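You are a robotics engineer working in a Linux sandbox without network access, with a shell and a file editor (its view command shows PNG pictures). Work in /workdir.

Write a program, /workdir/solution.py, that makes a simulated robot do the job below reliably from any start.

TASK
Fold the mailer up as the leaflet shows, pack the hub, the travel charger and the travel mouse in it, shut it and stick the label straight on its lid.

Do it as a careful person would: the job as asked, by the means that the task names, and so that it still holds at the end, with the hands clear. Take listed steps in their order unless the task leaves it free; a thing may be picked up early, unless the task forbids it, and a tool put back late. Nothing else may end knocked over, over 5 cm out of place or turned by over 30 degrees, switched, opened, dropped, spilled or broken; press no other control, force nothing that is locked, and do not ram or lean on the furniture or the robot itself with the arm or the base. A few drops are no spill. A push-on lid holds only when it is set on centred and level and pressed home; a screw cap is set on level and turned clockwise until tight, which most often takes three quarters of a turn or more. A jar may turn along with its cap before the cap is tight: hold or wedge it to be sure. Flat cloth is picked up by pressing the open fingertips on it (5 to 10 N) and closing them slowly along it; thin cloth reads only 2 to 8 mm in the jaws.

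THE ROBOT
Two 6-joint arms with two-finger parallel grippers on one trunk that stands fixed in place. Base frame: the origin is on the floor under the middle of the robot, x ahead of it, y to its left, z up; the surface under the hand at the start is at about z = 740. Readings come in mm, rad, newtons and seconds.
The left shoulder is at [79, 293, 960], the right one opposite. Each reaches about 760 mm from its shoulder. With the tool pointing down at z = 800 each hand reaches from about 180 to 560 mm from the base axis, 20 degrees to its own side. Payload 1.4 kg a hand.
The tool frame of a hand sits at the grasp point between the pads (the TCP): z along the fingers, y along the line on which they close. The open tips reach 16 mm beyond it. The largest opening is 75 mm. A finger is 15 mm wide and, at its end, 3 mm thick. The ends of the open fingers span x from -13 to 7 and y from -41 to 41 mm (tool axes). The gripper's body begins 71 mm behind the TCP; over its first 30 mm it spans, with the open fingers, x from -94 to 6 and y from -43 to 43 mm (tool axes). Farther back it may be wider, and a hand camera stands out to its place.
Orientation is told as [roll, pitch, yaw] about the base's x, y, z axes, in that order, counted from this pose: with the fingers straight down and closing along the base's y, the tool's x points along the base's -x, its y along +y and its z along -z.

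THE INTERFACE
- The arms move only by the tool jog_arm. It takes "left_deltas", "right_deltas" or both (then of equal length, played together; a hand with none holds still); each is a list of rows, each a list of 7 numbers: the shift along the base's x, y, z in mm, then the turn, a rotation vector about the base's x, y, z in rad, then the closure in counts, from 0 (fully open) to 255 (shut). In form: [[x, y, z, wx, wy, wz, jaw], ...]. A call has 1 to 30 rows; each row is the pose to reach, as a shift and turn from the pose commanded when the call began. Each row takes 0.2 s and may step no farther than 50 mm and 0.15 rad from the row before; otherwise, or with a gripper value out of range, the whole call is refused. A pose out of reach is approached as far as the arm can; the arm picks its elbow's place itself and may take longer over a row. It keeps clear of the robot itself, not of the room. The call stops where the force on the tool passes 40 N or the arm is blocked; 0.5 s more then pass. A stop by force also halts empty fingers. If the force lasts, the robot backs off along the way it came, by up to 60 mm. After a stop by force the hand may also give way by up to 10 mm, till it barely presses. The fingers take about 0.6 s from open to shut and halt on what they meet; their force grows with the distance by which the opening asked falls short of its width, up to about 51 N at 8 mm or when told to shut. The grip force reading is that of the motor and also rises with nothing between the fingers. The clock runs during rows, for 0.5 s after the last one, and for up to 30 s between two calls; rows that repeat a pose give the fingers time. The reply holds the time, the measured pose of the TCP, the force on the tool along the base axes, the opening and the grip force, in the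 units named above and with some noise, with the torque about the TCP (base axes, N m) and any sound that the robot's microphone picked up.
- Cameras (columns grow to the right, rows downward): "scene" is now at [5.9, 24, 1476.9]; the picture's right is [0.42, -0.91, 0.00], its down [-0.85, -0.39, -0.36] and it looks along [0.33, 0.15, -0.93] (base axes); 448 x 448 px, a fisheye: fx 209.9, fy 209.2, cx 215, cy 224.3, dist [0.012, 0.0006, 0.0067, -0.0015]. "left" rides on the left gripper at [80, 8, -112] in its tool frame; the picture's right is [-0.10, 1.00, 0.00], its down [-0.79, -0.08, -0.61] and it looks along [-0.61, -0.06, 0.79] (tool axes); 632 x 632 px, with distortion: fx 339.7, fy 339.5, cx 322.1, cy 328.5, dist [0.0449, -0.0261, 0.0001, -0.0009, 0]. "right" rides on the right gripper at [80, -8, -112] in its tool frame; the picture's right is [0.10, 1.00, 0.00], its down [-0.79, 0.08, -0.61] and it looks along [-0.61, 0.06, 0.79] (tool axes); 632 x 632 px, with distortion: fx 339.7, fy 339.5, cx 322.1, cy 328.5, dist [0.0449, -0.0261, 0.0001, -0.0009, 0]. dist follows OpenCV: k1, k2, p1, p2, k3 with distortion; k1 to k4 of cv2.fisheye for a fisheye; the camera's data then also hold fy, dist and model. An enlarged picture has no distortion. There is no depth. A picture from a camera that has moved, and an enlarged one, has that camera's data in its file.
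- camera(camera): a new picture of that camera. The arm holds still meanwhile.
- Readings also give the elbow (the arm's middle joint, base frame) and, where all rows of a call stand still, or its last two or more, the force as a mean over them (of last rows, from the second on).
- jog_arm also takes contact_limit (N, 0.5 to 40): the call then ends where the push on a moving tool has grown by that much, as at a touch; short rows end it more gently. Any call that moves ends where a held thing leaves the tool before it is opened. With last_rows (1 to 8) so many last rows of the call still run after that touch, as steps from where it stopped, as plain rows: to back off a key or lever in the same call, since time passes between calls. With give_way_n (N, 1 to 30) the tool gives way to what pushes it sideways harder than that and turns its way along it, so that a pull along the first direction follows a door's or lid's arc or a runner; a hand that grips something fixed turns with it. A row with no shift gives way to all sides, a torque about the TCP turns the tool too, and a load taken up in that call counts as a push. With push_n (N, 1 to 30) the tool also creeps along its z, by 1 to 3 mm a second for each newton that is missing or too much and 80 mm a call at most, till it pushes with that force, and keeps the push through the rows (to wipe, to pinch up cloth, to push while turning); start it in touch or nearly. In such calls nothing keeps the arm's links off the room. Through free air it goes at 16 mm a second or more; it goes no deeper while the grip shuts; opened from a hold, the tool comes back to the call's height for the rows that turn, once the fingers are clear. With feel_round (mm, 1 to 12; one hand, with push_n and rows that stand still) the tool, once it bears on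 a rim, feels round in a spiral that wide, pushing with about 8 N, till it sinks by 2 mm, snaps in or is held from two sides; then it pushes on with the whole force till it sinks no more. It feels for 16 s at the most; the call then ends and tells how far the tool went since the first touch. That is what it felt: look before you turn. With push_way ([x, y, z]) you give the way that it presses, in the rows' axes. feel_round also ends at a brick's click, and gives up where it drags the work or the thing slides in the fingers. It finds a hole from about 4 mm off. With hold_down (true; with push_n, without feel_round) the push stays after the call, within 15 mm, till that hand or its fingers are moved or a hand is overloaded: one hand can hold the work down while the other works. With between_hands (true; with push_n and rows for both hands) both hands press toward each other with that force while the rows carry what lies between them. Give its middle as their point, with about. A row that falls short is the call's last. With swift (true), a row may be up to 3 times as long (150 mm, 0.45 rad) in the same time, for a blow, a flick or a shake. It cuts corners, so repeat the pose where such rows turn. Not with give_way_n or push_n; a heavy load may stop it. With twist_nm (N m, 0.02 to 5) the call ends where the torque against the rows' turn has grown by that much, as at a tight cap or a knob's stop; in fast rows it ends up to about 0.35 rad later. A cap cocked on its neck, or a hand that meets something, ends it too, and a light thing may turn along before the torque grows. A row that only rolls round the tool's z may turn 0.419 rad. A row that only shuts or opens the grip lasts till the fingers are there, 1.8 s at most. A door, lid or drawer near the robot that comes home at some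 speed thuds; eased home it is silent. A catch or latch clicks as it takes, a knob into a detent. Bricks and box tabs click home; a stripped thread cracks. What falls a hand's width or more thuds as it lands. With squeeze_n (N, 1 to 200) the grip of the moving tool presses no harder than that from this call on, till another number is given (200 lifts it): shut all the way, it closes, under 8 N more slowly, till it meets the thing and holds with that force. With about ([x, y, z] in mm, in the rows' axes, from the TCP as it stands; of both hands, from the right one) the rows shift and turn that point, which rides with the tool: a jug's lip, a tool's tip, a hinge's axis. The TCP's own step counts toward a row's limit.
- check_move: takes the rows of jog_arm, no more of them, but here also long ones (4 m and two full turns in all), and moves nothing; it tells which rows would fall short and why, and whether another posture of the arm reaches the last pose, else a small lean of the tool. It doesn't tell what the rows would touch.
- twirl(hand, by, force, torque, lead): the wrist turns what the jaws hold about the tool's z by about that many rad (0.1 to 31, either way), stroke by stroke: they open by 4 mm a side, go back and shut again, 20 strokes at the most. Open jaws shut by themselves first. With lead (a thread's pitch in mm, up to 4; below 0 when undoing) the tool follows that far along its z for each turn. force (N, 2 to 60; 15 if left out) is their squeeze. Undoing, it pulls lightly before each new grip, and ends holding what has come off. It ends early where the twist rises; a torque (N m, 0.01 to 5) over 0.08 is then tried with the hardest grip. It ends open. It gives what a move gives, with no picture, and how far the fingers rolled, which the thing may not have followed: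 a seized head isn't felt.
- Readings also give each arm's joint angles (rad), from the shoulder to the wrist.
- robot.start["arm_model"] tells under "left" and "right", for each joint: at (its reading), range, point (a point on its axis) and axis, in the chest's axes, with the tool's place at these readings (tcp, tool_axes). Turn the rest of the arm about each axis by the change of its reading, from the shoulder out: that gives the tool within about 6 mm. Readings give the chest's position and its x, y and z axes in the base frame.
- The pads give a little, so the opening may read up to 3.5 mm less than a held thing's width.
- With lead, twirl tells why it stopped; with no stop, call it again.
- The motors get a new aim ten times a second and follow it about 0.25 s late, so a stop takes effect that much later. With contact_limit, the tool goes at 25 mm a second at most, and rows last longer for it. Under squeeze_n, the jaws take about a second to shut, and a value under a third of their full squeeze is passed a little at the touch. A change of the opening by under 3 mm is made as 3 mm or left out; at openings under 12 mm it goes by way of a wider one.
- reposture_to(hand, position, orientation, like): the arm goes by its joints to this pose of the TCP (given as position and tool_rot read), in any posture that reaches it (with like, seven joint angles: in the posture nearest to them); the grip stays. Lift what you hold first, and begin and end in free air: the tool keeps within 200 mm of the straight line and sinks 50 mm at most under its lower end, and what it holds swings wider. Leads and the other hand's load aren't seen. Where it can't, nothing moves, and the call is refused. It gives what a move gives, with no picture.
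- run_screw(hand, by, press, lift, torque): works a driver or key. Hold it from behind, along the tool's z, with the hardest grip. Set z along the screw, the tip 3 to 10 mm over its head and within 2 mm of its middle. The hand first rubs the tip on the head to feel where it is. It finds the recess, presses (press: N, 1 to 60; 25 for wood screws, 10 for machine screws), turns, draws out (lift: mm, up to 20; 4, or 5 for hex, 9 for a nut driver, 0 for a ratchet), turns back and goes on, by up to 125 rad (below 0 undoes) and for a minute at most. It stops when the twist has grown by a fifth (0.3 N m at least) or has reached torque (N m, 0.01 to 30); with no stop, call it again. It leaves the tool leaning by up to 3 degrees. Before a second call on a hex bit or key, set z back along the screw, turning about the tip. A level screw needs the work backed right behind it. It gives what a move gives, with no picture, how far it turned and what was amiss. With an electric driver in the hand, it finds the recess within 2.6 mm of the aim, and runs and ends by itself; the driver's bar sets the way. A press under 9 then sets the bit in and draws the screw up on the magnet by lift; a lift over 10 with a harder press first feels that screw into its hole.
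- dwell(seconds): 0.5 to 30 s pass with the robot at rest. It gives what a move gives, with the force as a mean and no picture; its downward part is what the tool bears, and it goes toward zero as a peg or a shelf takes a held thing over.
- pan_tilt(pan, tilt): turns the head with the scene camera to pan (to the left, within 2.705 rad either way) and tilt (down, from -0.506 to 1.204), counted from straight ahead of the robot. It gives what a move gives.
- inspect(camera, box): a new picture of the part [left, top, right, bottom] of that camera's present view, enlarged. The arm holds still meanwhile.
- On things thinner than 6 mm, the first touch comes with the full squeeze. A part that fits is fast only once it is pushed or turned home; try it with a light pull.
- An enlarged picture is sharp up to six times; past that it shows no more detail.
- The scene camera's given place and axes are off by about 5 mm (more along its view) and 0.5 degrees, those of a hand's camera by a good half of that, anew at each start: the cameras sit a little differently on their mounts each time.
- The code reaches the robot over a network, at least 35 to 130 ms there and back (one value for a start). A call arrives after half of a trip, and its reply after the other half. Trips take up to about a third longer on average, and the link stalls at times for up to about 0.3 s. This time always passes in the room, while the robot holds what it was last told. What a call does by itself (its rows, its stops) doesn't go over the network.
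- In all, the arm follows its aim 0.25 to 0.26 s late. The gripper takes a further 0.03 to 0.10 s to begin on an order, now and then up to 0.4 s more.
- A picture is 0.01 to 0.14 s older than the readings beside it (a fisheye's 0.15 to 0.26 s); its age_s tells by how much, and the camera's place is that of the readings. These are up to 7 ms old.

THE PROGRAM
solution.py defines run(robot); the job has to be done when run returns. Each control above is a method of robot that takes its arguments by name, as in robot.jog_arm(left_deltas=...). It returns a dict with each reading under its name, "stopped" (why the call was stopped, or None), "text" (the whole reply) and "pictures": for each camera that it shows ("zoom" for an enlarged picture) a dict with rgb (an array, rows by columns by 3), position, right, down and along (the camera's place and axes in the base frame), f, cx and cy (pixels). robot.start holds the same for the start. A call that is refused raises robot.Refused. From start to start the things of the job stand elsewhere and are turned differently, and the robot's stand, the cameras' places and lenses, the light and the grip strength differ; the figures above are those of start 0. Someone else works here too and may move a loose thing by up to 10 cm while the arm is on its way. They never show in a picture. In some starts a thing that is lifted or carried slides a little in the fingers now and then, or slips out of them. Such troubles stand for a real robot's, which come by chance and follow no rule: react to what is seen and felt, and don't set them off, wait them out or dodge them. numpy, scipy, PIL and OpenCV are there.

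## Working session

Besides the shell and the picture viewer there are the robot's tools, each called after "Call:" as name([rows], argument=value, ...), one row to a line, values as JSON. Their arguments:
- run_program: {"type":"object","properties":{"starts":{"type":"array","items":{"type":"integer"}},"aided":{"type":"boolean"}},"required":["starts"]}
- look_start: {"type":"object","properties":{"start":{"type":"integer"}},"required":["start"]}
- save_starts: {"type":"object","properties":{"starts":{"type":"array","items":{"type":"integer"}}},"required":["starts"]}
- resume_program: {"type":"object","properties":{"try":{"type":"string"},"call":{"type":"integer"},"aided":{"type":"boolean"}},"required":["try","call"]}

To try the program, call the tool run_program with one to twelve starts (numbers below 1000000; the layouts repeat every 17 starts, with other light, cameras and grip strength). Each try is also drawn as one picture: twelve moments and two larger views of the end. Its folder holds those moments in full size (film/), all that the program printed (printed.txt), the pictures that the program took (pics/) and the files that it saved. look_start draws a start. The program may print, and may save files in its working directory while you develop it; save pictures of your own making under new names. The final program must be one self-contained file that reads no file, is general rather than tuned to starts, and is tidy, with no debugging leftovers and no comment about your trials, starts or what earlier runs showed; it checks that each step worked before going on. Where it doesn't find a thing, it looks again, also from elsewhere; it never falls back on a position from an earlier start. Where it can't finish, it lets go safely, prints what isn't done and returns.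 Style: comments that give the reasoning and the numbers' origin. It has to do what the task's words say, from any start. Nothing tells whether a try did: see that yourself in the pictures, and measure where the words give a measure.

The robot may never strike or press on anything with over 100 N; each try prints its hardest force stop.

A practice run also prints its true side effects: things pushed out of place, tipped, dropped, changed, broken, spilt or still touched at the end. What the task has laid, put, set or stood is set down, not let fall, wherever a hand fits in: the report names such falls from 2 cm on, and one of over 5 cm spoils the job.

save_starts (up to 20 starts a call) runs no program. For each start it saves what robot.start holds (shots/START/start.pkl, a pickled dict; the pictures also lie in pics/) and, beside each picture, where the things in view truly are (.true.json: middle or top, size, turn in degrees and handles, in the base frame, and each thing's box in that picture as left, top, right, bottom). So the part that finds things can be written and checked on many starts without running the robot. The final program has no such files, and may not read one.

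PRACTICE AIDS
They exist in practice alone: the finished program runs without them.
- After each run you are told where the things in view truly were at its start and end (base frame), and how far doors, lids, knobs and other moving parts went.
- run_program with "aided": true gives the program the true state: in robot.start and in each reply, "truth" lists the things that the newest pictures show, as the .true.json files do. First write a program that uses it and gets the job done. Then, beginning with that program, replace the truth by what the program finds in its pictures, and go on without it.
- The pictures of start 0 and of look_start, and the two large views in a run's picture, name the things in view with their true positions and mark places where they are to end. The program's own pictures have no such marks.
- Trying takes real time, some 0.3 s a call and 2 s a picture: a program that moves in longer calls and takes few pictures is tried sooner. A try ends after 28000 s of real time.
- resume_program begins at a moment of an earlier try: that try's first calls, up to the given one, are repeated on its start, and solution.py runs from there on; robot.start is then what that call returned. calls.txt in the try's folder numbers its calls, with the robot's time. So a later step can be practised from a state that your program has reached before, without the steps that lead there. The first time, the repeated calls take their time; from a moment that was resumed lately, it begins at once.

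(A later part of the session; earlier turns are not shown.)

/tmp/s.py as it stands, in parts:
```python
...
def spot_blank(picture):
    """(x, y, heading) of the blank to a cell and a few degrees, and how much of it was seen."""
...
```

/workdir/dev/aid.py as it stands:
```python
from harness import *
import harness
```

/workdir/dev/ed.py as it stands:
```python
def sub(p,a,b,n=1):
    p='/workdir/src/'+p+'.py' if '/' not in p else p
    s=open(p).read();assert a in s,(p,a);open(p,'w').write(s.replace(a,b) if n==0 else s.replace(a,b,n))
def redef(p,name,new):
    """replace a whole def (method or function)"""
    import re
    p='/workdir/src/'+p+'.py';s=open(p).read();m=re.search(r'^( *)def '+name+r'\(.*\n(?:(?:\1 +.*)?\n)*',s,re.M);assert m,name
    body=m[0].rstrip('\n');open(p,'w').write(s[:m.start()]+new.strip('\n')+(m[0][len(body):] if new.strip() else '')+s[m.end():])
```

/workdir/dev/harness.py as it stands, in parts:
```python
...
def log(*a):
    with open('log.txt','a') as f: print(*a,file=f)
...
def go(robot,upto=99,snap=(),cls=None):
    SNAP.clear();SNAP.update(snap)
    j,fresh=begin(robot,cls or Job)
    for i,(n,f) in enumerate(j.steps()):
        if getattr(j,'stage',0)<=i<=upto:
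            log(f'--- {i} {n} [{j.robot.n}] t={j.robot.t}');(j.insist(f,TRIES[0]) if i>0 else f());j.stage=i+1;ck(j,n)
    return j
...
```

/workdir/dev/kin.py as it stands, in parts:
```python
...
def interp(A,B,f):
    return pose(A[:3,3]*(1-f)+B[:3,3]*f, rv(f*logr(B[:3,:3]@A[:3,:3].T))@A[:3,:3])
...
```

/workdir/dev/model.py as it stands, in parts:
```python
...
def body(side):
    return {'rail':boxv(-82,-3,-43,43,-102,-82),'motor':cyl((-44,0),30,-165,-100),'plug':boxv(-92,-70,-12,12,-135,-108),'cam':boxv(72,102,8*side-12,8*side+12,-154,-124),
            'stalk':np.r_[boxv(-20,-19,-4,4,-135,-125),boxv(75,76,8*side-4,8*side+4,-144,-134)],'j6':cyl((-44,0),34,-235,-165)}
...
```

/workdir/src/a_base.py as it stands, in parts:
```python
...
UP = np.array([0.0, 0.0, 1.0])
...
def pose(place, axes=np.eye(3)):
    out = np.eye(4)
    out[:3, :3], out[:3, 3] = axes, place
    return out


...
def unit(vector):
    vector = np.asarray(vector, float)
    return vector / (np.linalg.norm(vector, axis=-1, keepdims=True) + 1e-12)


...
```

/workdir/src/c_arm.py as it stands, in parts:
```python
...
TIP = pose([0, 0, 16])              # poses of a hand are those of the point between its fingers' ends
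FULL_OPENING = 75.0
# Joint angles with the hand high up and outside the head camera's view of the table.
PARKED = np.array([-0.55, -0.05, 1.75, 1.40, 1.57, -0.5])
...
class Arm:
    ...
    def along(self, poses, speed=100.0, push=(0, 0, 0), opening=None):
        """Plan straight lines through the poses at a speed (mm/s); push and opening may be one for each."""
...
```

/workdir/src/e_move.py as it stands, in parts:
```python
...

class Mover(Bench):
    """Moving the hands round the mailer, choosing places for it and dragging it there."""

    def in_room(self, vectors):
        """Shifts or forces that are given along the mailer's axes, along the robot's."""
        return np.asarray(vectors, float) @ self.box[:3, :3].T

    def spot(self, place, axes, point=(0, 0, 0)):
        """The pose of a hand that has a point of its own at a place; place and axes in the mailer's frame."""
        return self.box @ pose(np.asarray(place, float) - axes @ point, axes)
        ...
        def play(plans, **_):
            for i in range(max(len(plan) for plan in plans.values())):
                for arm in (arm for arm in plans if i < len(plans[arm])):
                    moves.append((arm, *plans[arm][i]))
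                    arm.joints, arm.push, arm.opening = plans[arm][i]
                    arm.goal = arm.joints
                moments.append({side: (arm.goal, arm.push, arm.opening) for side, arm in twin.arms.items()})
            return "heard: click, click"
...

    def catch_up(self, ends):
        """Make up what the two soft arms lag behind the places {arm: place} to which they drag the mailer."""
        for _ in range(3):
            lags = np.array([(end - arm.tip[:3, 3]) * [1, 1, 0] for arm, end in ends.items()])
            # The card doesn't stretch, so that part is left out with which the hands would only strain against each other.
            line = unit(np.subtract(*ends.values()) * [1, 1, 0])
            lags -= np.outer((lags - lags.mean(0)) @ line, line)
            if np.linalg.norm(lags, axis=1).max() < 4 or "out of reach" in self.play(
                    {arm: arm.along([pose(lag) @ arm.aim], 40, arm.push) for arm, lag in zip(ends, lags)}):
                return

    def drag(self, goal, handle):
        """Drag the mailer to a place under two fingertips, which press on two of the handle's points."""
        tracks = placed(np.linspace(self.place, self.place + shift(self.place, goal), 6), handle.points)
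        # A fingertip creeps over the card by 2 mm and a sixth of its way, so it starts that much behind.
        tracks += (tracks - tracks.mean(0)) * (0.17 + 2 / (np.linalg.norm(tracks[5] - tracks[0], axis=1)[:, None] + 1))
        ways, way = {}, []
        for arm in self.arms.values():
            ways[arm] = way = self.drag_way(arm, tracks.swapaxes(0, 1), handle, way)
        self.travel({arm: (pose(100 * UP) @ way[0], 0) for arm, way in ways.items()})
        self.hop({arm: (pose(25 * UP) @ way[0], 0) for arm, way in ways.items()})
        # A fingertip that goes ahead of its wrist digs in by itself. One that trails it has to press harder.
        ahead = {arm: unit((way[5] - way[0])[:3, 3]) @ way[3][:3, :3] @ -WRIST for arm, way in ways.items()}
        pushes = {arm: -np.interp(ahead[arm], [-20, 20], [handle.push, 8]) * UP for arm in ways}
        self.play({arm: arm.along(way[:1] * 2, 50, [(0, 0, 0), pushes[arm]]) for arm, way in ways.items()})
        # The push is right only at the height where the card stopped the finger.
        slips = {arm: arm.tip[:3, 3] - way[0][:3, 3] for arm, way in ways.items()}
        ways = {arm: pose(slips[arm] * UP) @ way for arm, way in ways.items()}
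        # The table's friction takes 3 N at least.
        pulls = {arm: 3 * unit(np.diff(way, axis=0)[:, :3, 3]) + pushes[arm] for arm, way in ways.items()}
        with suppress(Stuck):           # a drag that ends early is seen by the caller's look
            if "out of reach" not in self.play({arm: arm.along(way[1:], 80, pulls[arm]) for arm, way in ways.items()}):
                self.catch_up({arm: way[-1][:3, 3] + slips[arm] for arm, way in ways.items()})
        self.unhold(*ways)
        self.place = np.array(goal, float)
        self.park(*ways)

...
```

```bash
cd /workdir && python - <<'EOF'
import sys;sys.path.insert(0,'dev')
from ed import *
redef('e_move','catch_up','''
    def catch_up(self, ends):
        """Make up what the two soft arms lag behind the places {arm: place} to which they drag the mailer."""
        for _ in range(6):
            lags = np.array([(end - arm.tip[:3, 3]) * [1, 1, 0] for arm, end in ends.items()])
            # Card doesn't stretch, so the part with which the hands would only strain against each other is left out.
            line = unit(np.subtract(*ends.values()) * [1, 1, 0])
            lags -= np.outer((lags - lags.mean(0)) @ line, line)
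            most = np.linalg.norm(lags, axis=1).max()
            # One row of 14 mm at a time, so that it ends as soon as the robot holds a hand off its body.
            steps = zip(ends, lags * 14 / max(most, 14))
            if most < 3 or "out of reach" in self.play(
                    {arm: arm.along([pose(step) @ arm.aim], 80, arm.push) for arm, step in steps}):
                return
''')
sub('e_move','''        # A fingertip that goes ahead of its wrist digs in by itself. One that trails it has to press harder.
        ahead = {arm: unit((way[5] - way[0])[:3, 3]) @ way[3][:3, :3] @ -WRIST for arm, way in ways.items()}
        pushes = {arm: -np.interp(ahead[arm], [-20, 20], [handle.push, 8]) * UP for arm in ways}
        self.play({arm: arm.along(way[:1] * 2, 50, [(0, 0, 0), pushes[arm]]) for arm, way in ways.items()})
''','''        pushes = {arm: drag_pushes(way, handle) for arm, way in ways.items()}
        self.play({arm: arm.along(way[:1] * 2, 50, [(0, 0, 0), pushes[arm][0]]) for arm, way in ways.items()})
''')
sub('e_move','''        # The table's friction takes 3 N at least.
        pulls = {arm: 3 * unit(np.diff(way, axis=0)[:, :3, 3]) + pushes[arm] for arm, way in ways.items()}
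        with suppress(Stuck):           # a drag that ends early is seen by the caller's look
            if "out of reach" not in self.play({arm: arm.along(way[1:], 80, pulls[arm]) for arm, way in ways.items()}):
                self.catch_up({arm: way[-1][:3, 3] + slips[arm] for arm, way in ways.items()})
''','''        with suppress(Stuck):           # a drag that ends early is seen by the caller's look
            self.play({arm: arm.along(way[1:], 80, pushes[arm][1:]) for arm, way in ways.items()})
            self.catch_up({arm: way[-1][:3, 3] + slips[arm] for arm, way in ways.items()})
''')
sub('e_move','''class Mover(Bench):
''','''def drag_pushes(way, handle):
    """The force of a fingertip at each pose of the way along which it drags the mailer."""
    onward = unit(np.gradient([at[:3, 3] for at in way], axis=0))
    # A fingertip that goes ahead of its wrist digs in by itself. One that trails it has to press harder,
    # as the joints' friction may take up 7 N.
    trails = [direction @ at[:3, :3] @ WRIST for direction, at in zip(onward, way)]
    onward[0] = 0                       # from then on the table's friction takes 3 N at least
    return 3 * onward - np.outer(np.interp(trails, [-20, 20], [8, handle.push]), UP)


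class Mover(Bench):
''')
sub('c_arm','''FULL_OPENING = 75.0
''','''WRIST = np.array([-44.0, 0.0, -256.0])      # from that point to the joint that tilts the hand
FULL_OPENING = 75.0
''')
EOF
grep -n "def unit" -A3 src/a_base.py
cat > solution.py <<'EOF'
import sys;sys.path.insert(0,'/workdir/dev')
from aid import *
class J(Job):
    def catch_up(s,ends):
        f=lambda:log('     ',s.robot.n,*[f'{a.name[0]} {(a.tip[:2,3]).round()} lag {(e-a.tip[:3,3])[:2].round()} P{-a.push[2]:.0f} F{a.force.round()}' for a,e in ends.items()])
        f()
        try: super().catch_up(ends)
        finally: f()
    def raise_walls(s,side): pass
TRIES[0]=3
@safe
def run(robot): go(robot,upto=3,cls=J)
EOF
```

```text
95:def unit(vector):
96-    vector = np.asarray(vector, float)
97-    return vector / (np.linalg.norm(vector, axis=-1, keepdims=True) + 1e-12)
98-
```

Call:
run_program(starts=[155,172,144,165,107,134], aided=true)

```text
start 155: the program ran to its end; ended at 339 s after 248 calls; force stops 0; side effects: none; picture: runs/131_start155/film.png
truly, at the start (base frame, mm): mailer middle [435.0, 22.0, 741.0], turned 164.0 degrees; hub middle [351.0, 223.0, 748.0], turned -82.0 degrees; mailer inside top [434.0, 18.0, 743.0], turned 164.0 degrees; travel charger middle [322.0, -296.0, 751.0], turned -152.0 degrees; travel mouse middle [535.0, 248.0, 752.0], turned -135.0 degrees; label middle [488.0, -443.0, 815.0], turned -71.0 degrees; mailer right front ear middle [337.0, 136.0, 741.0], turned to -0.0 degrees (shut 90.0, open 0.0); mailer tuck flap middle [367.0, -217.0, 741.0], turned to -0.0 degrees (shut 90.0, open 0.0); mailer right outer wall middle [308.0, 57.0, 741.0], turned to -0.0 degrees (shut 90.0, open 0.0); mailer right wall top middle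 [277.0, 66.0, 741.0], turned to 0.0 degrees (shut 90.0, open 0.0); mailer right inner wall middle [247.0, 74.0, 741.0], turned to 0.0 degrees (shut 90.0, open 0.0); mailer lid middle [389.0, -141.0, 741.0], turned to -0.0 degrees (shut 90.0, open 0.0); mailer right lid wing middle [280.0, -111.0, 741.0], turned to 0.0 degrees (shut 90.0, open 0.0); mailer right back ear middle [292.0, -25.0, 741.0], turned to 0.0 degrees (shut 90.0, open 0.0); mailer front wall middle [458.0, 103.0, 741.0], turned to 0.0 degrees (shut 90.0, open 0.0); mailer left lid wing middle [497.0, -172.0, 741.0], turned to 0.0 degrees (shut 90.0, open 0.0)
truly, at the end (base frame, mm): mailer middle [360.0, -11.0, 742.0], turned -90.0 degrees; hub middle [448.0, 329.0, 748.0], turned 5.0 degrees; mailer inside top [364.0, -11.0, 743.0], turned -90.0 degrees; travel charger middle [339.0, -389.0, 751.0], turned -68.0 degrees; travel mouse middle [553.0, 247.0, 752.0], turned -99.0 degrees; label middle [488.0, -443.0, 815.0], turned -71.0 degrees; orange clip caddy middle [290.0, 350.0, 759.0], turned -84.0 degrees; label feeder middle [524.0, -431.0, 777.0], turned -71.0 degrees; mailer right inner wall middle [360.0, -206.0, 742.0], turned to 0.1 degrees (shut 90.0, open 0.0); mailer right wall top middle [360.0, -175.0, 742.0], turned to -0.1 degrees (shut 90.0, open 0.0); mailer left inner wall middle [360.0, 184.0, 742.0], turned to 0.2 degrees (shut 90.0, open 0.0); mailer right front ear middle [276.0, -135.0, 742.0], turned to 0.1 degrees (shut 90.0, open 0.0); mailer right outer wall middle [360.0, -143.0, 742.0], turned to 0.0 degrees (shut 90.0, open 0.0); mailer left wall top middle [360.0, 153.0, 742.0], turned to -0.1 degrees (shut 90.0, open 0.0); mailer left front ear middle [277.0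, 114.0, 742.0], turned to 0.1 degrees (shut 90.0, open 0.0); mailer left outer wall middle [360.0, 121.0, 742.0], turned to 0.0 degrees (shut 90.0, open 0.0)
truly, parts that move: mailer right front ear turns from 90 (shut) to 0 (open) degrees: -0 at the start, -0 to 0.1 on the way, 0.1 at the end; mailer tuck flap turns from 90 (shut) to 0 (open) degrees: -0 at the start, -0 to -0 on the way, 0 at the end; mailer right outer wall turns from 90 (shut) to 0 (open) degrees: -0 at the start, -0 to -0 on the way, 0 at the end; mailer right wall top turns from 90 (shut) to 0 (open) degrees: 0 at the start, -0.2 to 0 on the way, -0.1 at the end; mailer right inner wall turns from 90 (shut) to 0 (open) degrees: 0 at the start, 0 to 0.2 on the way, 0.1 at the end; mailer lid turns from 90 (shut) to 0 (open) degrees: -0 at the start, -0.5 to 11 on the way, 0.4 at the end; mailer right lid wing turns from 90 (shut) to 0 (open) degrees: 0 at the start, 0 to 0.1 on the way, 0 at the end; mailer right back ear turns from 90 (shut) to 0 (open) degrees: 0 at the start, 0 to 0 on the way, 0 at the end

start 172: the program ran to its end; ended at 330 s after 251 calls; force stops 0; side effects: none; picture: runs/131_start172/film.png
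truly, at the start (base frame, mm): mailer middle [435.0, 22.0, 741.0], turned 164.0 degrees; hub middle [351.0, 223.0, 748.0], turned -82.0 degrees; mailer inside top [434.0, 18.0, 743.0], turned 164.0 degrees; travel charger middle [322.0, -295.0, 751.0], turned -152.0 degrees; travel mouse middle [535.0, 249.0, 752.0], turned -135.0 degrees; label middle [488.0, -443.0, 815.0], turned -71.0 degrees; orange clip caddy middle [290.0, 350.0, 759.0], turned -84.0 degrees; mailer right lid wing middle [280.0, -111.0, 741.0], turned to 0.0 degrees (shut 90.0, open 0.0); mailer lid middle [389.0, -141.0, 741.0], turned to -0.0 degrees (shut 90.0, open 0.0); mailer tuck flap middle [367.0, -217.0, 741.0], turned to -0.0 degrees (shut 90.0, open 0.0); mailer right back ear middle [292.0, -25.0, 741.0], turned to 0.0 degrees (shut 90.0, open 0.0); mailer back wall middle [412.0, -60.0, 741.0], turned to -0.0 degrees (shut 90.0, open 0.0); mailer left lid wing middle [497.0, -172.0, 741.0], turned to 0.0 degrees (shut 90.0, open 0.0); mailer right outer wall middle [308.0, 57.0, 741.0], turned to -0.0 degrees (shut 90.0, open 0.0); mailer right wall top middle [277.0, 66.0, 741.0], turned to 0.0 degrees (shut 90.0, open 0.0); mailer right inner wall middle [247.0, 74.0, 741.0], turned to 0.0 degrees (shut 90.0, open 0.0)
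truly, at the end (base frame, mm): mailer middle [364.0, -12.0, 742.0], turned -91.0 degrees; hub middle [445.0, 351.0, 748.0], turned 48.0 degrees; mailer inside top [368.0, -12.0, 743.0], turned -91.0 degrees; travel charger middle [292.0, -385.0, 751.0], turned -151.0 degrees; travel mouse middle [543.0, 303.0, 752.0], turned -130.0 degrees; label middle [488.0, -443.0, 815.0], turned -71.0 degrees; orange clip caddy middle [290.0, 350.0, 759.0], turned -84.0 degrees; label feeder middle [524.0, -430.0, 777.0], turned -71.0 degrees; mailer right inner wall middle [361.0, -207.0, 742.0], turned to 0.1 degrees (shut 90.0, open 0.0); mailer right wall top middle [361.0, -176.0, 742.0], turned to -0.1 degrees (shut 90.0, open 0.0); mailer left inner wall middle [367.0, 183.0, 742.0], turned to 0.1 degrees (shut 90.0, open 0.0); mailer right front ear middle [278.0, -135.0, 742.0], turned to 0.1 degrees (shut 90.0, open 0.0); mailer right outer wall middle [362.0, -144.0, 742.0], turned to 0.0 degrees (shut 90.0, open 0.0); mailer left wall top middle [367.0, 152.0, 742.0], turned to -0.1 degrees (shut 90.0, open 0.0); mailer left front ear middle [282.0, 114.0, 742.0], turned to 0.0 degrees (shut 90.0, open 0.0); mailer left outer wall middle [366.0, 120.0, 742.0], turned to 0.0 degrees (shut 90.0, open 0.0)
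truly, parts that move: mailer right lid wing turns from 90 (shut) to 0 (open) degrees: 0 at the start, 0 to 0.1 on the way, 0 at the end; mailer lid turns from 90 (shut) to 0 (open) degrees: -0 at the start, -0 to 10.9 on the way, 0.5 at the end; mailer tuck flap turns from 90 (shut) to 0 (open) degrees: -0 at the start, -0 to 0.3 on the way, 0.3 at the end; mailer right back ear turns from 90 (shut) to 0 (open) degrees: 0 at the start, 0 to 0.1 on the way, -0 at the end; mailer back wall turns from 90 (shut) to 0 (open) degrees: -0 at the start, -0.7 to 37.7 on the way, 15.4 at the end; mailer left lid wing turns from 90 (shut) to 0 (open) degrees: 0 at the start, 0 to 0.1 on the way, 0.1 at the end; mailer right outer wall turns from 90 (shut) to 0 (open) degrees: -0 at the start, -0 to -0 on the way, 0 at the end; mailer right wall top turns from 90 (shut) to 0 (open) degrees: 0 at the start, -0.1 to 0 on the way, -0.1 at the end

start 144: the program ran to its end; ended at 299 s after 222 calls; force stops 0; side effects: none; picture: runs/131_start144/film.png
truly, at the start (base frame, mm): mailer middle [412.0, -159.0, 741.0], turned 19.0 degrees; hub middle [399.0, 338.0, 748.0], turned -67.0 degrees; mailer inside top [410.0, -156.0, 743.0], turned 19.0 degrees; travel charger middle [299.0, -445.0, 751.0], turned -27.0 degrees; travel mouse middle [463.0, 470.0, 752.0], turned 97.0 degrees; label middle [388.0, -397.0, 815.0], turned -81.0 degrees; mailer left outer wall middle [287.0, -203.0, 741.0], turned to -0.0 degrees (shut 90.0, open 0.0); mailer left front ear middle [321.0, -279.0, 741.0], turned to -0.0 degrees (shut 90.0, open 0.0); mailer left wall top middle [257.0, -213.0, 741.0], turned to 0.0 degrees (shut 90.0, open 0.0); mailer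 left back ear middle [266.0, -121.0, 741.0], turned to 0.0 degrees (shut 90.0, open 0.0); mailer front wall middle [439.0, -239.0, 741.0], turned to 0.0 degrees (shut 90.0, open 0.0); mailer tuck flap middle [330.0, 75.0, 741.0], turned to -0.0 degrees (shut 90.0, open 0.0); mailer left inner wall middle [227.0, -223.0, 741.0], turned to 0.0 degrees (shut 90.0, open 0.0); mailer back wall middle [384.0, -79.0, 741.0], turned to -0.0 degrees (shut 90.0, open 0.0); mailer left lid wing middle [249.0, -36.0, 741.0], turned to 0.0 degrees (shut 90.0, open 0.0); mailer lid middle [356.0, 0.0, 741.0], turned to -0.0 degrees (shut 90.0, open 0.0)
truly, at the end (base frame, mm): mailer middle [360.0, 6.0, 742.0], turned -89.0 degrees; hub middle [424.0, 356.0, 748.0], turned -32.0 degrees; mailer inside top [364.0, 6.0, 743.0], turned -89.0 degrees; travel charger middle [299.0, -445.0, 751.0], turned -27.0 degrees; travel mouse middle [463.0, 470.0, 752.0], turned 97.0 degrees; label middle [388.0, -397.0, 815.0], turned -81.0 degrees; orange clip caddy middle [290.0, 350.0, 759.0], turned -84.0 degrees; label feeder middle [425.0, -391.0, 777.0], turned -81.0 degrees; mailer left inner wall middle [357.0, 201.0, 742.0], turned to 0.1 degrees (shut 90.0, open 0.0); mailer right inner wall middle [363.0, -189.0, 742.0], turned to 0.1 degrees (shut 90.0, open 0.0); mailer left wall top middle [358.0, 170.0, 742.0], turned to -0.1 degrees (shut 90.0, open 0.0); mailer right wall top middle [363.0, -158.0, 742.0], turned to -0.1 degrees (shut 90.0, open 0.0); mailer left front ear middle [275.0, 129.0, 742.0], turned to 0.1 degrees (shut 90.0, open 0.0); mailer right front ear middle [278.0, -120.0, 742.0], turned to 0.0 degrees (shut 90.0, open 0.0); mailer left outer wall middle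 [358.0, 138.0, 742.0], turned to 0.0 degrees (shut 90.0, open 0.0); mailer right outer wall middle [362.0, -126.0, 742.0], turned to 0.0 degrees (shut 90.0, open 0.0)
truly, parts that move: mailer left outer wall turns from 90 (shut) to 0 (open) degrees: -0 at the start, -0 to -0 on the way, 0 at the end; mailer left front ear turns from 90 (shut) to 0 (open) degrees: -0 at the start, -0 to 0.1 on the way, 0.1 at the end; mailer left wall top turns from 90 (shut) to 0 (open) degrees: 0 at the start, -0.1 to 0 on the way, -0.1 at the end; mailer left back ear turns from 90 (shut) to 0 (open) degrees: 0 at the start, 0 to 0.1 on the way, 0.1 at the end; mailer front wall turns from 90 (shut) to 0 (open) degrees: 0 at the start, -1.1 to 0 on the way, -1.1 at the end; mailer tuck flap turns from 90 (shut) to 0 (open) degrees: -0 at the start, -0 to -0 on the way, 0 at the end; mailer left inner wall turns from 90 (shut) to 0 (open) degrees: 0 at the start, 0 to 0.2 on the way, 0.1 at the end; mailer back wall turns from 90 (shut) to 0 (open) degrees: -0 at the start, -1 to 38.4 on the way, 15.9 at the end

start 165: the program ran to its end; ended at 316 s after 233 calls; force stops 0; side effects: none; picture: runs/131_start165/film.png
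truly, at the start (base frame, mm): mailer middle [415.0, -124.0, 741.0], turned -105.0 degrees; hub middle [381.0, 288.0, 748.0], turned -59.0 degrees; mailer inside top [419.0, -125.0, 743.0], turned -105.0 degrees; travel charger middle [250.0, -357.0, 751.0], turned 58.0 degrees; travel mouse middle [288.0, 62.0, 752.0], turned 178.0 degrees; label middle [432.0, -462.0, 815.0], turned -102.0 degrees; mailer right inner wall middle [365.0, -313.0, 741.0], turned to 0.0 degrees (shut 90.0, open 0.0); mailer right wall top middle [373.0, -283.0, 741.0], turned to 0.0 degrees (shut 90.0, open 0.0); mailer right outer wall middle [382.0, -252.0, 741.0], turned to -0.0 degrees (shut 90.0, open 0.0); mailer left front ear middle [366.0, 18.0, 741.0], turned to -0.0 degrees (shut 90.0, open 0.0); mailer right front ear middle [303.0, -224.0, 741.0], turned to -0.0 degrees (shut 90.0, open 0.0); mailer front wall middle [333.0, -103.0, 741.0], turned to 0.0 degrees (shut 90.0, open 0.0); mailer right back ear middle [464.0, -267.0, 741.0], turned to 0.0 degrees (shut 90.0, open 0.0); label feeder middle [469.0, -469.0, 777.0], turned -102.0 degrees; mailer left outer wall middle [449.0, 3.0, 741.0], turned to -0.0 degrees (shut 90.0, open 0.0); mailer left wall top middle [457.0, 34.0, 741.0], turned to 0.0 degrees (shut 90.0, open 0.0)
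truly, at the end (base frame, mm): mailer middle [359.0, -14.0, 742.0], turned -90.0 degrees; hub middle [398.0, 323.0, 748.0], turned -35.0 degrees; mailer inside top [363.0, -14.0, 743.0], turned -90.0 degrees; travel charger middle [281.0, -385.0, 751.0], turned 31.0 degrees; travel mouse middle [549.0, 253.0, 752.0], turned -93.0 degrees; label middle [432.0, -462.0, 815.0], turned -102.0 degrees; orange clip caddy middle [240.0, 300.0, 759.0], turned -84.0 degrees; label feeder middle [469.0, -469.0, 777.0], turned -102.0 degrees; mailer right inner wall middle [361.0, -209.0, 742.0], turned to 0.1 degrees (shut 90.0, open 0.0); mailer left inner wall middle [357.0, 181.0, 742.0], turned to 0.1 degrees (shut 90.0, open 0.0); mailer right wall top middle [360.0, -178.0, 742.0], turned to -0.1 degrees (shut 90.0, open 0.0); mailer right front ear middle [276.0, -140.0, 742.0], turned to 0.1 degrees (shut 90.0, open 0.0); mailer left wall top middle [358.0, 150.0, 742.0], turned to -0.1 degrees (shut 90.0, open 0.0); mailer right outer wall middle [360.0, -146.0, 742.0], turned to 0.0 degrees (shut 90.0, open 0.0); mailer left front ear middle [274.0, 110.0, 742.0], turned to 0.0 degrees (shut 90.0, open 0.0); mailer left outer wall middle [358.0, 118.0, 742.0], turned to 0.0 degrees (shut 90.0, open 0.0)
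truly, parts that move: mailer right inner wall turns from 90 (shut) to 0 (open) degrees: 0 at the start, 0 to 0.3 on the way, 0.1 at the end; mailer right wall top turns from 90 (shut) to 0 (open) degrees: 0 at the start, -0.2 to 0 on the way, -0.1 at the end; mailer right outer wall turns from 90 (shut) to 0 (open) degrees: -0 at the start, -0 to 0.3 on the way, 0 at the end; mailer left front ear turns from 90 (shut) to 0 (open) degrees: -0 at the start, -0 to -0 on the way, 0 at the end; mailer right front ear turns from 90 (shut) to 0 (open) degrees: -0 at the start, -0 to 0.1 on the way, 0.1 at the end; mailer front wall turns from 90 (shut) to 0 (open) degrees: 0 at the start, -2.8 to 0 on the way, -1.5 at the end; mailer right back ear turns from 90 (shut) to 0 (open) degrees: 0 at the start, 0 to 0 on the way, -0 at the end; mailer left outer wall turns from 90 (shut) to 0 (open) degrees: -0 at the start, -0 to 0.1 on the way, 0 at the end

start 107: the program ran to its end; ended at 348 s after 288 calls; force stops 0; side effects: none; picture: runs/131_start107/film.png
truly, at the start (base frame, mm): mailer middle [480.0, 81.0, 741.0], turned 146.0 degrees; hub middle [422.0, 402.0, 748.0], turned 172.0 degrees; mailer inside top [477.0, 78.0, 743.0], turned 146.0 degrees; travel charger middle [316.0, -321.0, 751.0], turned -165.0 degrees; travel mouse middle [503.0, 289.0, 752.0], turned 77.0 degrees; label middle [515.0, -237.0, 815.0], turned -97.0 degrees; mailer right lid wing middle [292.0, 2.0, 741.0], turned to 0.0 degrees (shut 90.0, open 0.0); mailer right wall top middle [343.0, 172.0, 741.0], turned to 0.0 degrees (shut 90.0, open 0.0); mailer right inner wall middle [317.0, 189.0, 741.0], turned to 0.0 degrees (shut 90.0, open 0.0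); mailer right back ear middle [329.0, 80.0, 741.0], turned to 0.0 degrees (shut 90.0, open 0.0); mailer right outer wall middle [370.0, 154.0, 741.0], turned to -0.0 degrees (shut 90.0, open 0.0); mailer tuck flap middle [342.0, -126.0, 741.0], turned to -0.0 degrees (shut 90.0, open 0.0); mailer lid middle [386.0, -59.0, 741.0], turned to -0.0 degrees (shut 90.0, open 0.0); mailer right front ear middle [422.0, 220.0, 741.0], turned to -0.0 degrees (shut 90.0, open 0.0); mailer back wall middle [432.0, 10.0, 741.0], turned to -0.0 degrees (shut 90.0, open 0.0); mailer left lid wing middle [480.0, -123.0, 741.0], turned to 0.0 degrees (shut 90.0, open 0.0)
truly, at the end (base frame, mm): mailer middle [338.0, 2.0, 742.0], turned -94.0 degrees; hub middle [422.0, 402.0, 748.0], turned 172.0 degrees; mailer inside top [342.0, 2.0, 743.0], turned -94.0 degrees; travel charger middle [257.0, -465.0, 751.0], turned -172.0 degrees; travel mouse middle [536.0, 304.0, 752.0], turned 50.0 degrees; label middle [515.0, -237.0, 815.0], turned -97.0 degrees; orange clip caddy middle [290.0, 400.0, 759.0], turned -84.0 degrees; mailer right inner wall middle [325.0, -193.0, 742.0], turned to 0.2 degrees (shut 90.0, open 0.0); mailer left inner wall middle [351.0, 197.0, 742.0], turned to 0.1 degrees (shut 90.0, open 0.0); mailer left wall top middle [349.0, 165.0, 742.0], turned to -0.1 degrees (shut 90.0, open 0.0); mailer right wall top middle [327.0, -162.0, 742.0], turned to -0.2 degrees (shut 90.0, open 0.0); mailer left front ear middle [263.0, 132.0, 742.0], turned to 0.0 degrees (shut 90.0, open 0.0); mailer left outer wall middle [347.0, 134.0, 742.0], turned to 0.0 degrees (shut 90.0, open 0.0); mailer right outer wall middle [329.0, -130.0, 742.0], turned to 0.0 degrees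 (shut 90.0, open 0.0); mailer right front ear middle [246.0, -117.0, 742.0], turned to 0.2 degrees (shut 90.0, open 0.0); label feeder middle [552.0, -241.0, 777.0], turned -97.0 degrees
truly, parts that move: mailer right lid wing turns from 90 (shut) to 0 (open) degrees: 0 at the start, 0 to 0.1 on the way, 0 at the end; mailer right wall top turns from 90 (shut) to 0 (open) degrees: 0 at the start, -0.2 to 0 on the way, -0.2 at the end; mailer right inner wall turns from 90 (shut) to 0 (open) degrees: 0 at the start, 0 to 0.2 on the way, 0.2 at the end; mailer right back ear turns from 90 (shut) to 0 (open) degrees: 0 at the start, 0 to 0 on the way, 0 at the end; mailer right outer wall turns from 90 (shut) to 0 (open) degrees: -0 at the start, -0 to -0 on the way, 0 at the end; mailer tuck flap turns from 90 (shut) to 0 (open) degrees: -0 at the start, -0 to -0 on the way, 0 at the end; mailer lid turns from 90 (shut) to 0 (open) degrees: -0 at the start, -0.2 to 10.9 on the way, 0.4 at the end; mailer right front ear turns from 90 (shut) to 0 (open) degrees: -0 at the start, -0 to 0.2 on the way, 0.2 at the end

start 134: the program ran to its end; ended at 326 s after 241 calls; force stops 0; side effects: none; picture: runs/131_start134/film.png
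truly, at the start (base frame, mm): mailer middle [440.0, -98.0, 741.0], turned 162.0 degrees; hub middle [528.0, 287.0, 748.0], turned 153.0 degrees; mailer inside top [439.0, -102.0, 743.0], turned 162.0 degrees; travel charger middle [486.0, -411.0, 751.0], turned 11.0 degrees; travel mouse middle [326.0, 215.0, 752.0], turned -22.0 degrees; label middle [600.0, -354.0, 815.0], turned -86.0 degrees; mailer right front ear middle [347.0, 20.0, 741.0], turned to -0.0 degrees (shut 90.0, open 0.0); mailer right wall top middle [284.0, -48.0, 741.0], turned to 0.0 degrees (shut 90.0, open 0.0); mailer right inner wall middle [255.0, -38.0, 741.0], turned to 0.0 degrees (shut 90.0, open 0.0); mailer right outer wall middle [315.0, -58.0, 741.0], turned to -0.0 degrees (shut 90.0, open 0.0); mailer front wall middle [466.0, -18.0, 741.0], turned to 0.0 degrees (shut 90.0, open 0.0); mailer right back ear middle [296.0, -140.0, 741.0], turned to 0.0 degrees (shut 90.0, open 0.0); mailer tuck flap middle [364.0, -335.0, 741.0], turned to -0.0 degrees (shut 90.0, open 0.0); orange clip caddy middle [290.0, 350.0, 759.0], turned -84.0 degrees; mailer back wall middle [414.0, -180.0, 741.0], turned to -0.0 degrees (shut 90.0, open 0.0); mailer left front ear middle [585.0, -57.0, 741.0], turned to -0.0 degrees (shut 90.0, open 0.0)
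truly, at the end (base frame, mm): mailer middle [366.0, -12.0, 742.0], turned -90.0 degrees; hub middle [529.0, 283.0, 748.0], turned 139.0 degrees; mailer inside top [370.0, -12.0, 743.0], turned -90.0 degrees; travel charger middle [486.0, -411.0, 751.0], turned 11.0 degrees; travel mouse middle [426.0, 369.0, 752.0], turned -38.0 degrees; label middle [600.0, -354.0, 815.0], turned -86.0 degrees; orange clip caddy middle [290.0, 350.0, 759.0], turned -84.0 degrees; mailer right inner wall middle [366.0, -207.0, 742.0], turned to 0.1 degrees (shut 90.0, open 0.0); mailer left inner wall middle [366.0, 183.0, 742.0], turned to 0.1 degrees (shut 90.0, open 0.0); mailer right wall top middle [366.0, -176.0, 742.0], turned to -0.1 degrees (shut 90.0, open 0.0); mailer right front ear middle [282.0, -137.0, 742.0], turned to 0.1 degrees (shut 90.0, open 0.0); mailer left wall top middle [366.0, 152.0, 742.0], turned to -0.1 degrees (shut 90.0, open 0.0); mailer right outer wall middle [366.0, -144.0, 742.0], turned to 0.0 degrees (shut 90.0, open 0.0); mailer left front ear middle [282.0, 113.0, 742.0], turned to 0.0 degrees (shut 90.0, open 0.0); mailer left outer wall middle [366.0, 120.0, 742.0], turned to 0.0 degrees (shut 90.0, open 0.0); mailer right back ear middle [449.0, -137.0, 748.0], turned to 0.1 degrees (shut 90.0, open 0.0)
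truly, parts that move: mailer right front ear turns from 90 (shut) to 0 (open) degrees: -0 at the start, -0 to 0.1 on the way, 0.1 at the end; mailer right wall top turns from 90 (shut) to 0 (open) degrees: 0 at the start, -0.1 to 0.2 on the way, -0.1 at the end; mailer right inner wall turns from 90 (shut) to 0 (open) degrees: 0 at the start, 0 to 0.1 on the way, 0.1 at the end; mailer right outer wall turns from 90 (shut) to 0 (open) degrees: -0 at the start, -0 to -0 on the way, 0 at the end; mailer front wall turns from 90 (shut) to 0 (open) degrees: 0 at the start, -0.9 to 0 on the way, -0.9 at the end; mailer right back ear turns from 90 (shut) to 0 (open) degrees: 0 at the start, 0 to 0.1 on the way, 0.1 at the end; mailer tuck flap turns from 90 (shut) to 0 (open) degrees: -0 at the start, -0 to 0.1 on the way, 0.1 at the end; mailer back wall turns from 90 (shut) to 0 (open) degrees: -0 at the start, -0.4 to 37 on the way, 15.2 at the end
```

```bash
cd /workdir && for d in runs/131_*; do echo == $d; sed -n '/--- 2/,$p' $d/log.txt | grep -E '^      |dragged|#|trouble|tight' | sed 's/approached as far as the arm can//; s/  */ /g; s/\. / /g; s/\.\]/]/g' | cut -c1-150; done
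```

```text
== runs/131_start107
 159 l [337 232] lag [-36 6] P8 F[ 8 -1 18] r [ 291 -137] lag [-25 1] P9 F[ 8 -1 17]
 163 l [301 235] lag [0 2] P8 F[ 9 -1 18] r [ 266 -133] lag [-0 -2] P9 F[ 8 -1 20]
[167] dragged [ 360.5 98.9 -123.8] [228.5 -10 0 ]
 175 l [315 190] lag [-16 2] P8 F[ 5 -1 12] r [ 374 -144] lag [22 2] P13 F[-6 -2 8]
 177 l [298 187] lag [1 5] P8 F[ 5 -1 12] r [ 396 -137] lag [ 1 -4] P13 F[-6 -2 9]
[181] dragged [345.2 105 -97 ] [228.5 -10 0 ]
 188 l [339 189] lag [-32 5] P8 F[ 7 -1 16] r [ 373 -145] lag [24 4] P13 F[-8 -3 9]
 191 l [308 187] lag [-2 6] P8 F[ 9 -1 18] r [ 398 -136] lag [-0 -5] P13 F[-8 -3 10]
[195] dragged [321.4 101.4 -69.7] [228.5 -10 0 ]
 202 l [314 230] lag [-34 1] P8 F[ 8 1 18] r [ 387 -109] lag [23 7] P13 F[-7 -3 13]
 204 l [285 226] lag [-5 6] P8 F[ 8 0 17] r [409 -98] lag [ 1 -4] P13 F[-7 -3 10]
[208] dragged [309.4 84.8 -30.1] [228.5 -10 0 ]
 215 l [288 243] lag [-33 0] P8 F[ 8 2 18] r [ 312 -127] lag [21 -0] P12 F[-8 0 13]
 218 l [257 236] lag [-2 7] P8 F[10 -1 17] r [ 332 -126] lag [ 1 -1] P12 F[-8 -2 11]
[222] dragged [301.1 59.6 -1 ] [228.5 -10 0 ]
 229 l [262 177] lag [-10 -9] P11 F[ 6 3 12] r [ 279 -184] lag [-27 -18] P8 F[ 7 6 20]
 235 l [249 162] lag [3 6] P11 F[-0 2 15] r [ 250 -197] lag [ 2 -4] P8 F[ 7 3 19]
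[239] dragged [226.2 -9.5 0.1] [228.5 -10 0 ]
 266 l [331 187] lag [25 -0] P13 F[-7 -1 13] r [ 331 -186] lag [19 2] P13 F[-6 -1 10]
 268 l [354 189] lag [ 1 -2] P13 F[-9 -0 15] r [ 350 -184] lag [0 1] P13 F[-7 0 12]
[273] dragged [317 2 -1] [325 0 -5]
 280 l [296 187] lag [19 -1] P13 F[-6 1 8] r [ 340 -185] lag [-2 -3] P8 F[ 3 3 16]
 282 l [315 186] lag [ 0 -1] P13 F[-7 1 12] r [ 340 -187] lag [-2 -0] P8 F[ 4 5 15]
[287] dragged [326 0.5 -4 ] [325 0 -5]
== runs/131_start134
[130] note tight left [356.1 22.8] [222.5 19.7] 30
 137 l [341 16] lag [-39 19] P8 F[ 9 -2 17] r [ 344 -291] lag [11 -1] P13 F[-2 -1 8]
 140 l [304 22] lag [-2 13] P8 F[ 9 -2 18] r [ 352 -281] lag [ 3 -11] P13 F[-5 -3 8]
[144] dragged [372.6 -53.2 -85.8] [234.5 -10 0 ]
 152 l [382 121] lag [-47 26] P8 F[ 8 -6 17] r [ 392 -230] lag [12 4] P13 F[-1 -1 13]
 156 l [338 134] lag [-3 13] P8 F[ 9 -4 20] r [ 401 -212] lag [ 3 -14] P13 F[-4 -4 11]
[160] dragged [308.6 -5.4 -56.4] [234.5 -10 0 ]
 168 l [257 138] lag [-26 4] P8 F[ 8 1 15] r [ 366 -183] lag [10 4] P13 F[-3 -2 12]
 170 l [235 135] lag [-4 7] P8 F[ 8 -0 16] r [ 372 -175] lag [ 4 -4] P13 F[-4 -4 11]
[174] dragged [267.3 -3.9 -27.4] [234.5 -10 0 ]
 181 l [298 163] lag [-46 13] P8 F[10 -1 20] r [ 248 -141] lag [19 2] P13 F[-5 0 15]
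 185 l [252 169] lag [-0 7] P8 F[ 8 -4 22] r [ 267 -137] lag [-0 -2] P13 F[-6 -3 8]
[189] dragged [238.9 -9.4 -1.3] [234.5 -10 0 ]
 219 l [373 176] lag [23 -3] P13 F[-7 -0 11] r [ 380 -193] lag [17 0] P13 F[-6 0 8]
 221 l [397 175] lag [-1 -2] P13 F[-7 1 11] r [ 399 -195] lag [-2 1] P13 F[-6 0 11]
[226] dragged [364 -8.5 -0.8] [355 -10 0]
 233 l [393 176] lag [-11 -1] P8 F[ 6 -0 17] r [ 390 -192] lag [-6 -1] P8 F[ 5 0 13]
 235 l [385 175] lag [-3 -0] P8 F[ 7 1 15] r [ 385 -194] lag [-1 0] P8 F[ 5 2 13]
[240] dragged [359.5 -9.5 -0.4] [355 -10 0]
== runs/131_start144
 107 l [418 106] lag [41 -5] P8 F[-9 -1 18] r [ 417 -223] lag [-36 -1] P8 F[ 9 -1 14]
 110 l [459 100] lag [0 0] P8 F[-11 3 15] r [ 383 -219] lag [-2 -5] P8 F[ 8 1 17]
[114] dragged [ 369.8 -138.4 83.1] [235.5 -10 0 ]
 122 l [402 139] lag [23 -3] P12 F[-5 -2 15] r [ 390 -234] lag [-32 -2] P8 F[ 8 1 12]
 128 l [428 134] lag [-3 2] P12 F[-1 -1 13] r [ 358 -233] lag [ 0 -3] P8 F[ 5 1 13]
[132] dragged [324.3 -95.7 53.2] [235.5 -10 0 ]
 139 l [367 125] lag [20 -1] P13 F[-4 -2 16] r [ 352 -231] lag [-33 -2] P8 F[ 9 1 15]
 142 l [385 121] lag [2 3] P13 F[-8 3 13] r [ 320 -228] lag [-0 -5] P8 F[ 7 -1 17]
[146] dragged [277.8 -58.4 27.4] [235.5 -10 0 ]
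[147] note tight left [214.8 113.7] [270.1 179.9] 30
 155 l [392 110] lag [ 25 -14] P13 F[-2 2 17] r [ 276 -190] lag [-22 -2] P8 F[ 6 -1 11]
 158 l [412 93] lag [5 3] P13 F[-8 6 14] r [ 256 -188] lag [-1 -4] P8 F[ 7 -1 14]
[162] dragged [239.3 -17.4 0.2] [235.5 -10 0 ]
 194 l [366 188] lag [31 -1] P13 F[-6 -1 14] r [ 382 -184] lag [14 1] P13 F[-6 -2 8]
 197 l [398 190] lag [-2 -3] P13 F[-8 -0 13] r [ 399 -184] lag [-2 1] P13 F[-5 -1 9]
[202] dragged [369.5 3.5 -0.4] [355 0 0]
 210 l [397 188] lag [-15 -3] P8 F[ 7 -0 13] r [ 394 -184] lag [-12 -4] P8 F[ 6 3 14]
 216 l [378 183] lag [4 2] P8 F[-0 1 8] r [ 382 -186] lag [-0 -1] P8 F[ 6 2 14]
[221] dragged [355.5 0.5 0.8] [355 0 0]
== runs/131_start155
 158 l [401 109] lag [-44 12] P8 F[ 8 -2 16] r [ 372 -224] lag [26 -1] P13 F[-7 -1 11]
 161 l [358 113] lag [-1 9] P8 F[ 9 -2 16] r [ 397 -218] lag [ 1 -8] P13 F[-8 -2 12]
[165] dragged [375.3 29.5 -75.1] [239.5 -10 0 ]
 173 l [307 153] lag [-33 9] P8 F[ 9 -0 13] r [ 366 -181] lag [17 1] P13 F[-2 1 18]
 179 l [278 146] lag [-4 16] P8 F[ 5 -8 16] r [ 382 -166] lag [ 1 -14] P13 F[ 0 -2 14]
[183] dragged [320.8 27.5 -41 ] [239.5 -10 0 ]
 191 l [298 169] lag [-48 7] P8 F[10 1 21] r [ 319 -132] lag [7 0] P13 F[-2 -1 8]
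 # 194 left hand out of reach, : row 1 (row 1: the arm would meet the robot's body; short by 10.0 mm and 0.0 rad)
 195 l [274 165] lag [-25 11] P8 F[ 1 -0 9] r [ 323 -127] lag [ 3 -5] P13 F[-4 -4 7]
[199] dragged [244 -4.6 -3 ] [239.5 -10 0 ]
 207 l [281 178] lag [-14 -5] P9 F[ 7 -0 11] r [ 263 -191] lag [ 7 -4] P10 F[-2 5 18]
 210 l [266 173] lag [1 0] P9 F[ 7 1 17] r [ 267 -196] lag [3 0] P10 F[-7 5 13]
[214] dragged [239 -9.5 -0.6] [239.5 -10 0 ]
 240 l [379 175] lag [15 -1] P13 F[-5 1 8] r [ 378 -195] lag [18 0] P13 F[-6 0 10]
 242 l [394 175] lag [-1 -0] P13 F[-5 -1 11] r [ 395 -196] lag [1 1] P13 F[-6 0 11]
[247] dragged [358.5 -10.5 -0.2] [355 -10 0]
== runs/131_start165
 157 l [292 107] lag [-45 26] P8 F[ 9 -4 18] r [ 274 -247] lag [-17 8] P8 F[ 5 -1 20]
 161 l [246 123] lag [ 1 10] P8 F[11 -5 21] r [ 254 -231] lag [ 3 -8] P8 F[ 5 -4 17]
[165] dragged [230.4 -56.6 -0.2] [203.5 -40 0 ]
[166] note tight left [264.4 126.4] [230.3 146.9] 30
[167] note tight left [264.1 71.4] [230.3 91.9] 30
[169] note tight right [ 262.7 -243.6] [ 230.5 -223.1] 65
[170] note tight right [ 262.9 -188.6] [ 230.4 -168.1] 30
[171] note tight right [ 262.9 -188.6] [ 230.4 -168.1] 65
 176 l [304 73] lag [-18 12] P8 F[ 4 -4 16] r [ 303 -172] lag [-17 12] P11 F[ 7 -5 16]
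 178 l [287 83] lag [-2 2] P8 F[ 7 -4 16] r [ 284 -159] lag [ 2 -2] P11 F[ 6 -4 15]
[182] dragged [203.6 -39.1 -1 ] [203.5 -40 0 ]
[205] note tight right [ 227.2 -223.4] [ 273.2 -225.2] 65
[206] note tight right [ 227.4 -168.4] [ 273.2 -170.2] 30
 212 l [252 147] lag [20 -3] P13 F[-6 1 13] r [ 307 -162] lag [22 -0] P13 F[-6 2 12]
 214 l [272 146] lag [ 0 -2] P13 F[-6 0 13] r [ 329 -163] lag [-1 2] P13 F[-7 2 11]
[219] dragged [241 -39.5 -0.6] [355 -10 0]
 225 l [371 176] lag [24 2] P12 F[-7 -2 13] r [ 369 -197] lag [24 5] P12 F[-7 -1 12]
 227 l [393 180] lag [ 2 -3] P12 F[-8 -1 14] r [ 392 -193] lag [2 2] P12 F[-6 -0 14]
[232] dragged [358 -9.5 0.4] [355 -10 0]
== runs/131_start172
 165 l [394 110] lag [-43 13] P8 F[ 9 -0 16] r [ 372 -223] lag [20 1] P13 F[-6 -1 10]
 168 l [352 114] lag [-1 9] P8 F[ 9 -1 15] r [ 392 -216] lag [ 1 -6] P13 F[-6 -2 10]
[172] dragged [357 27.4 -72.7] [234.5 -10 0 ]
 180 l [312 160] lag [-39 3] P8 F[10 1 19] r [ 366 -181] lag [11 2] P13 F[-3 -2 12]
 183 l [275 156] lag [-2 7] P8 F[11 -1 20] r [ 376 -172] lag [ 2 -6] P13 F[-5 -2 10]
[187] dragged [292.5 13 -33.1] [234.5 -10 0 ]
 195 l [278 171] lag [-27 4] P8 F[ 8 -1 14] r [ 311 -133] lag [9 1] P13 F[-1 -1 13]
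 197 l [252 170] lag [-1 5] P8 F[ 7 -1 16] r [ 319 -127] lag [ 2 -4] P13 F[-5 -4 6]
[201] dragged [237.2 -6.5 -0.2] [234.5 -10 0 ]
 230 l [374 177] lag [23 -3] P13 F[-7 -0 11] r [ 381 -195] lag [16 -1] P13 F[-6 -1 8]
 232 l [399 175] lag [-2 -1] P13 F[-6 1 10] r [ 398 -197] lag [-1 1] P13 F[-4 1 9]
[237] dragged [370 -10.5 -0.4] [355 -10 0]
 244 l [337 174] lag [-14 1] P8 F[ 6 -0 13] r [ 329 -194] lag [-7 -0] P8 F[5 0 9]
 245 l [324 174] lag [-2 1] P8 F[ 5 0 14] r [ 320 -194] lag [ 1 -1] P8 F[ 5 -1 10]
[250] dragged [356 -9.5 -0.8] [355 -10 0]
```

```bash
cd /workdir && python - <<'EOF'
import sys;sys.path.insert(0,'dev')
from ed import *
sub('e_move','2 mm and a sixth of its way','2 mm and a seventh of its way')
sub('e_move','(0.17 + 2 /','(0.14 + 2 /')
EOF
python dev/build.py && awk 'length>120' solution.py | head; python -m pyflakes solution.py 2>&1 | head; wc -l solution.py; cp solution.py old/solution_ctx20a.py; rm -rf old/src_ctx20a; cp -r src old/src_ctx20a; sed -n '/def drag_pushes/,/^class Mover/p;/def catch_up/,/def slide/p' solution.py
```

```text
/workdir/solution.py 2511 lines; 1 long; unused: ['run']
# lean and hardest push. On the shut box the hands are so near each other that they lean apart, or the wrists would meet.
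python3.13: No module named pyflakes
2511 solution.py
def drag_pushes(way, handle):
    """The force of a fingertip at each pose of the way along which it drags the mailer."""
    onward = unit(np.gradient([at[:3, 3] for at in way], axis=0))
    # A fingertip that goes ahead of its wrist digs in by itself. One that trails it has to press harder,
    # as the joints' friction may take up 7 N.
    trails = [direction @ at[:3, :3] @ WRIST for direction, at in zip(onward, way)]
    onward[0] = 0                       # from then on the table's friction takes 3 N at least
    return 3 * onward - np.outer(np.interp(trails, [-20, 20], [8, handle.push]), UP)


class Mover(Bench):
    def catch_up(self, ends):
        """Make up what the two soft arms lag behind the places {arm: place} to which they drag the mailer."""
        for _ in range(6):
            lags = np.array([(end - arm.tip[:3, 3]) * [1, 1, 0] for arm, end in ends.items()])
            # Card doesn't stretch, so the part with which the hands would only strain against each other is left out.
            line = unit(np.subtract(*ends.values()) * [1, 1, 0])
            lags -= np.outer((lags - lags.mean(0)) @ line, line)
            most = np.linalg.norm(lags, axis=1).max()
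            # One row of 14 mm at a time, so that it ends as soon as the robot holds a hand off its body.
            steps = zip(ends, lags * 14 / max(most, 14))
            if most < 3 or "out of reach" in self.play(
                    {arm: arm.along([pose(step) @ arm.aim], 80, arm.push) for arm, step in steps}):
                return

    def drag(self, goal, handle):
        """Drag the mailer to a place under two fingertips, which press on two of the handle's points."""
        tracks = placed(np.linspace(self.place, self.place + shift(self.place, goal), 6), handle.points)
        # A fingertip creeps over the card by 2 mm and a seventh of its way, so it starts that much behind.
        tracks += (tracks - tracks.mean(0)) * (0.14 + 2 / (np.linalg.norm(tracks[5] - tracks[0], axis=1)[:, None] + 1))
        ways, way = {}, []
        for arm in self.arms.values():
            ways[arm] = way = self.drag_way(arm, tracks.swapaxes(0, 1), handle, way)
        self.travel({arm: (pose(100 * UP) @ way[0], 0) for arm, way in ways.items()})
        self.hop({arm: (pose(25 * UP) @ way[0], 0) for arm, way in ways.items()})
        pushes = {arm: drag_pushes(way, handle) for arm, way in ways.items()}
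        self.play({arm: arm.along(way[:1] * 2, 50, [(0, 0, 0), pushes[arm][0]]) for arm, way in ways.items()})
        # The push is right only at the height where the card stopped the finger.
        slips = {arm: arm.tip[:3, 3] - way[0][:3, 3] for arm, way in ways.items()}
        ways = {arm: pose(slips[arm] * UP) @ way for arm, way in ways.items()}
        with suppress(Stuck):           # a drag that ends early is seen by the caller's look
            self.play({arm: arm.along(way[1:], 80, pushes[arm][1:]) for arm, way in ways.items()})
            self.catch_up({arm: way[-1][:3, 3] + slips[arm] for arm, way in ways.items()})
        self.unhold(*ways)
        self.place = np.array(goal, float)
        self.park(*ways)

    def slide(self, goal, near_enough):
```

```bash
cd /workdir && python - <<'EOF'
import sys;sys.path.insert(0,'dev')
from ed import *
sub('e_move','''# lean and hardest push. On the shut box the hands are so near each other that they lean apart, or the wrists would meet.''','''# lean and hardest push. On the shut box the hands are near each other, so they lean apart, or the wrists would meet.''')
EOF
python dev/build.py; cp solution.py old/solution_ctx20a.py; rm -rf old/src_ctx20a; cp -r src old/src_ctx20a
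```

```text
/workdir/solution.py 2511 lines; 0 long; unused: ['run']
```

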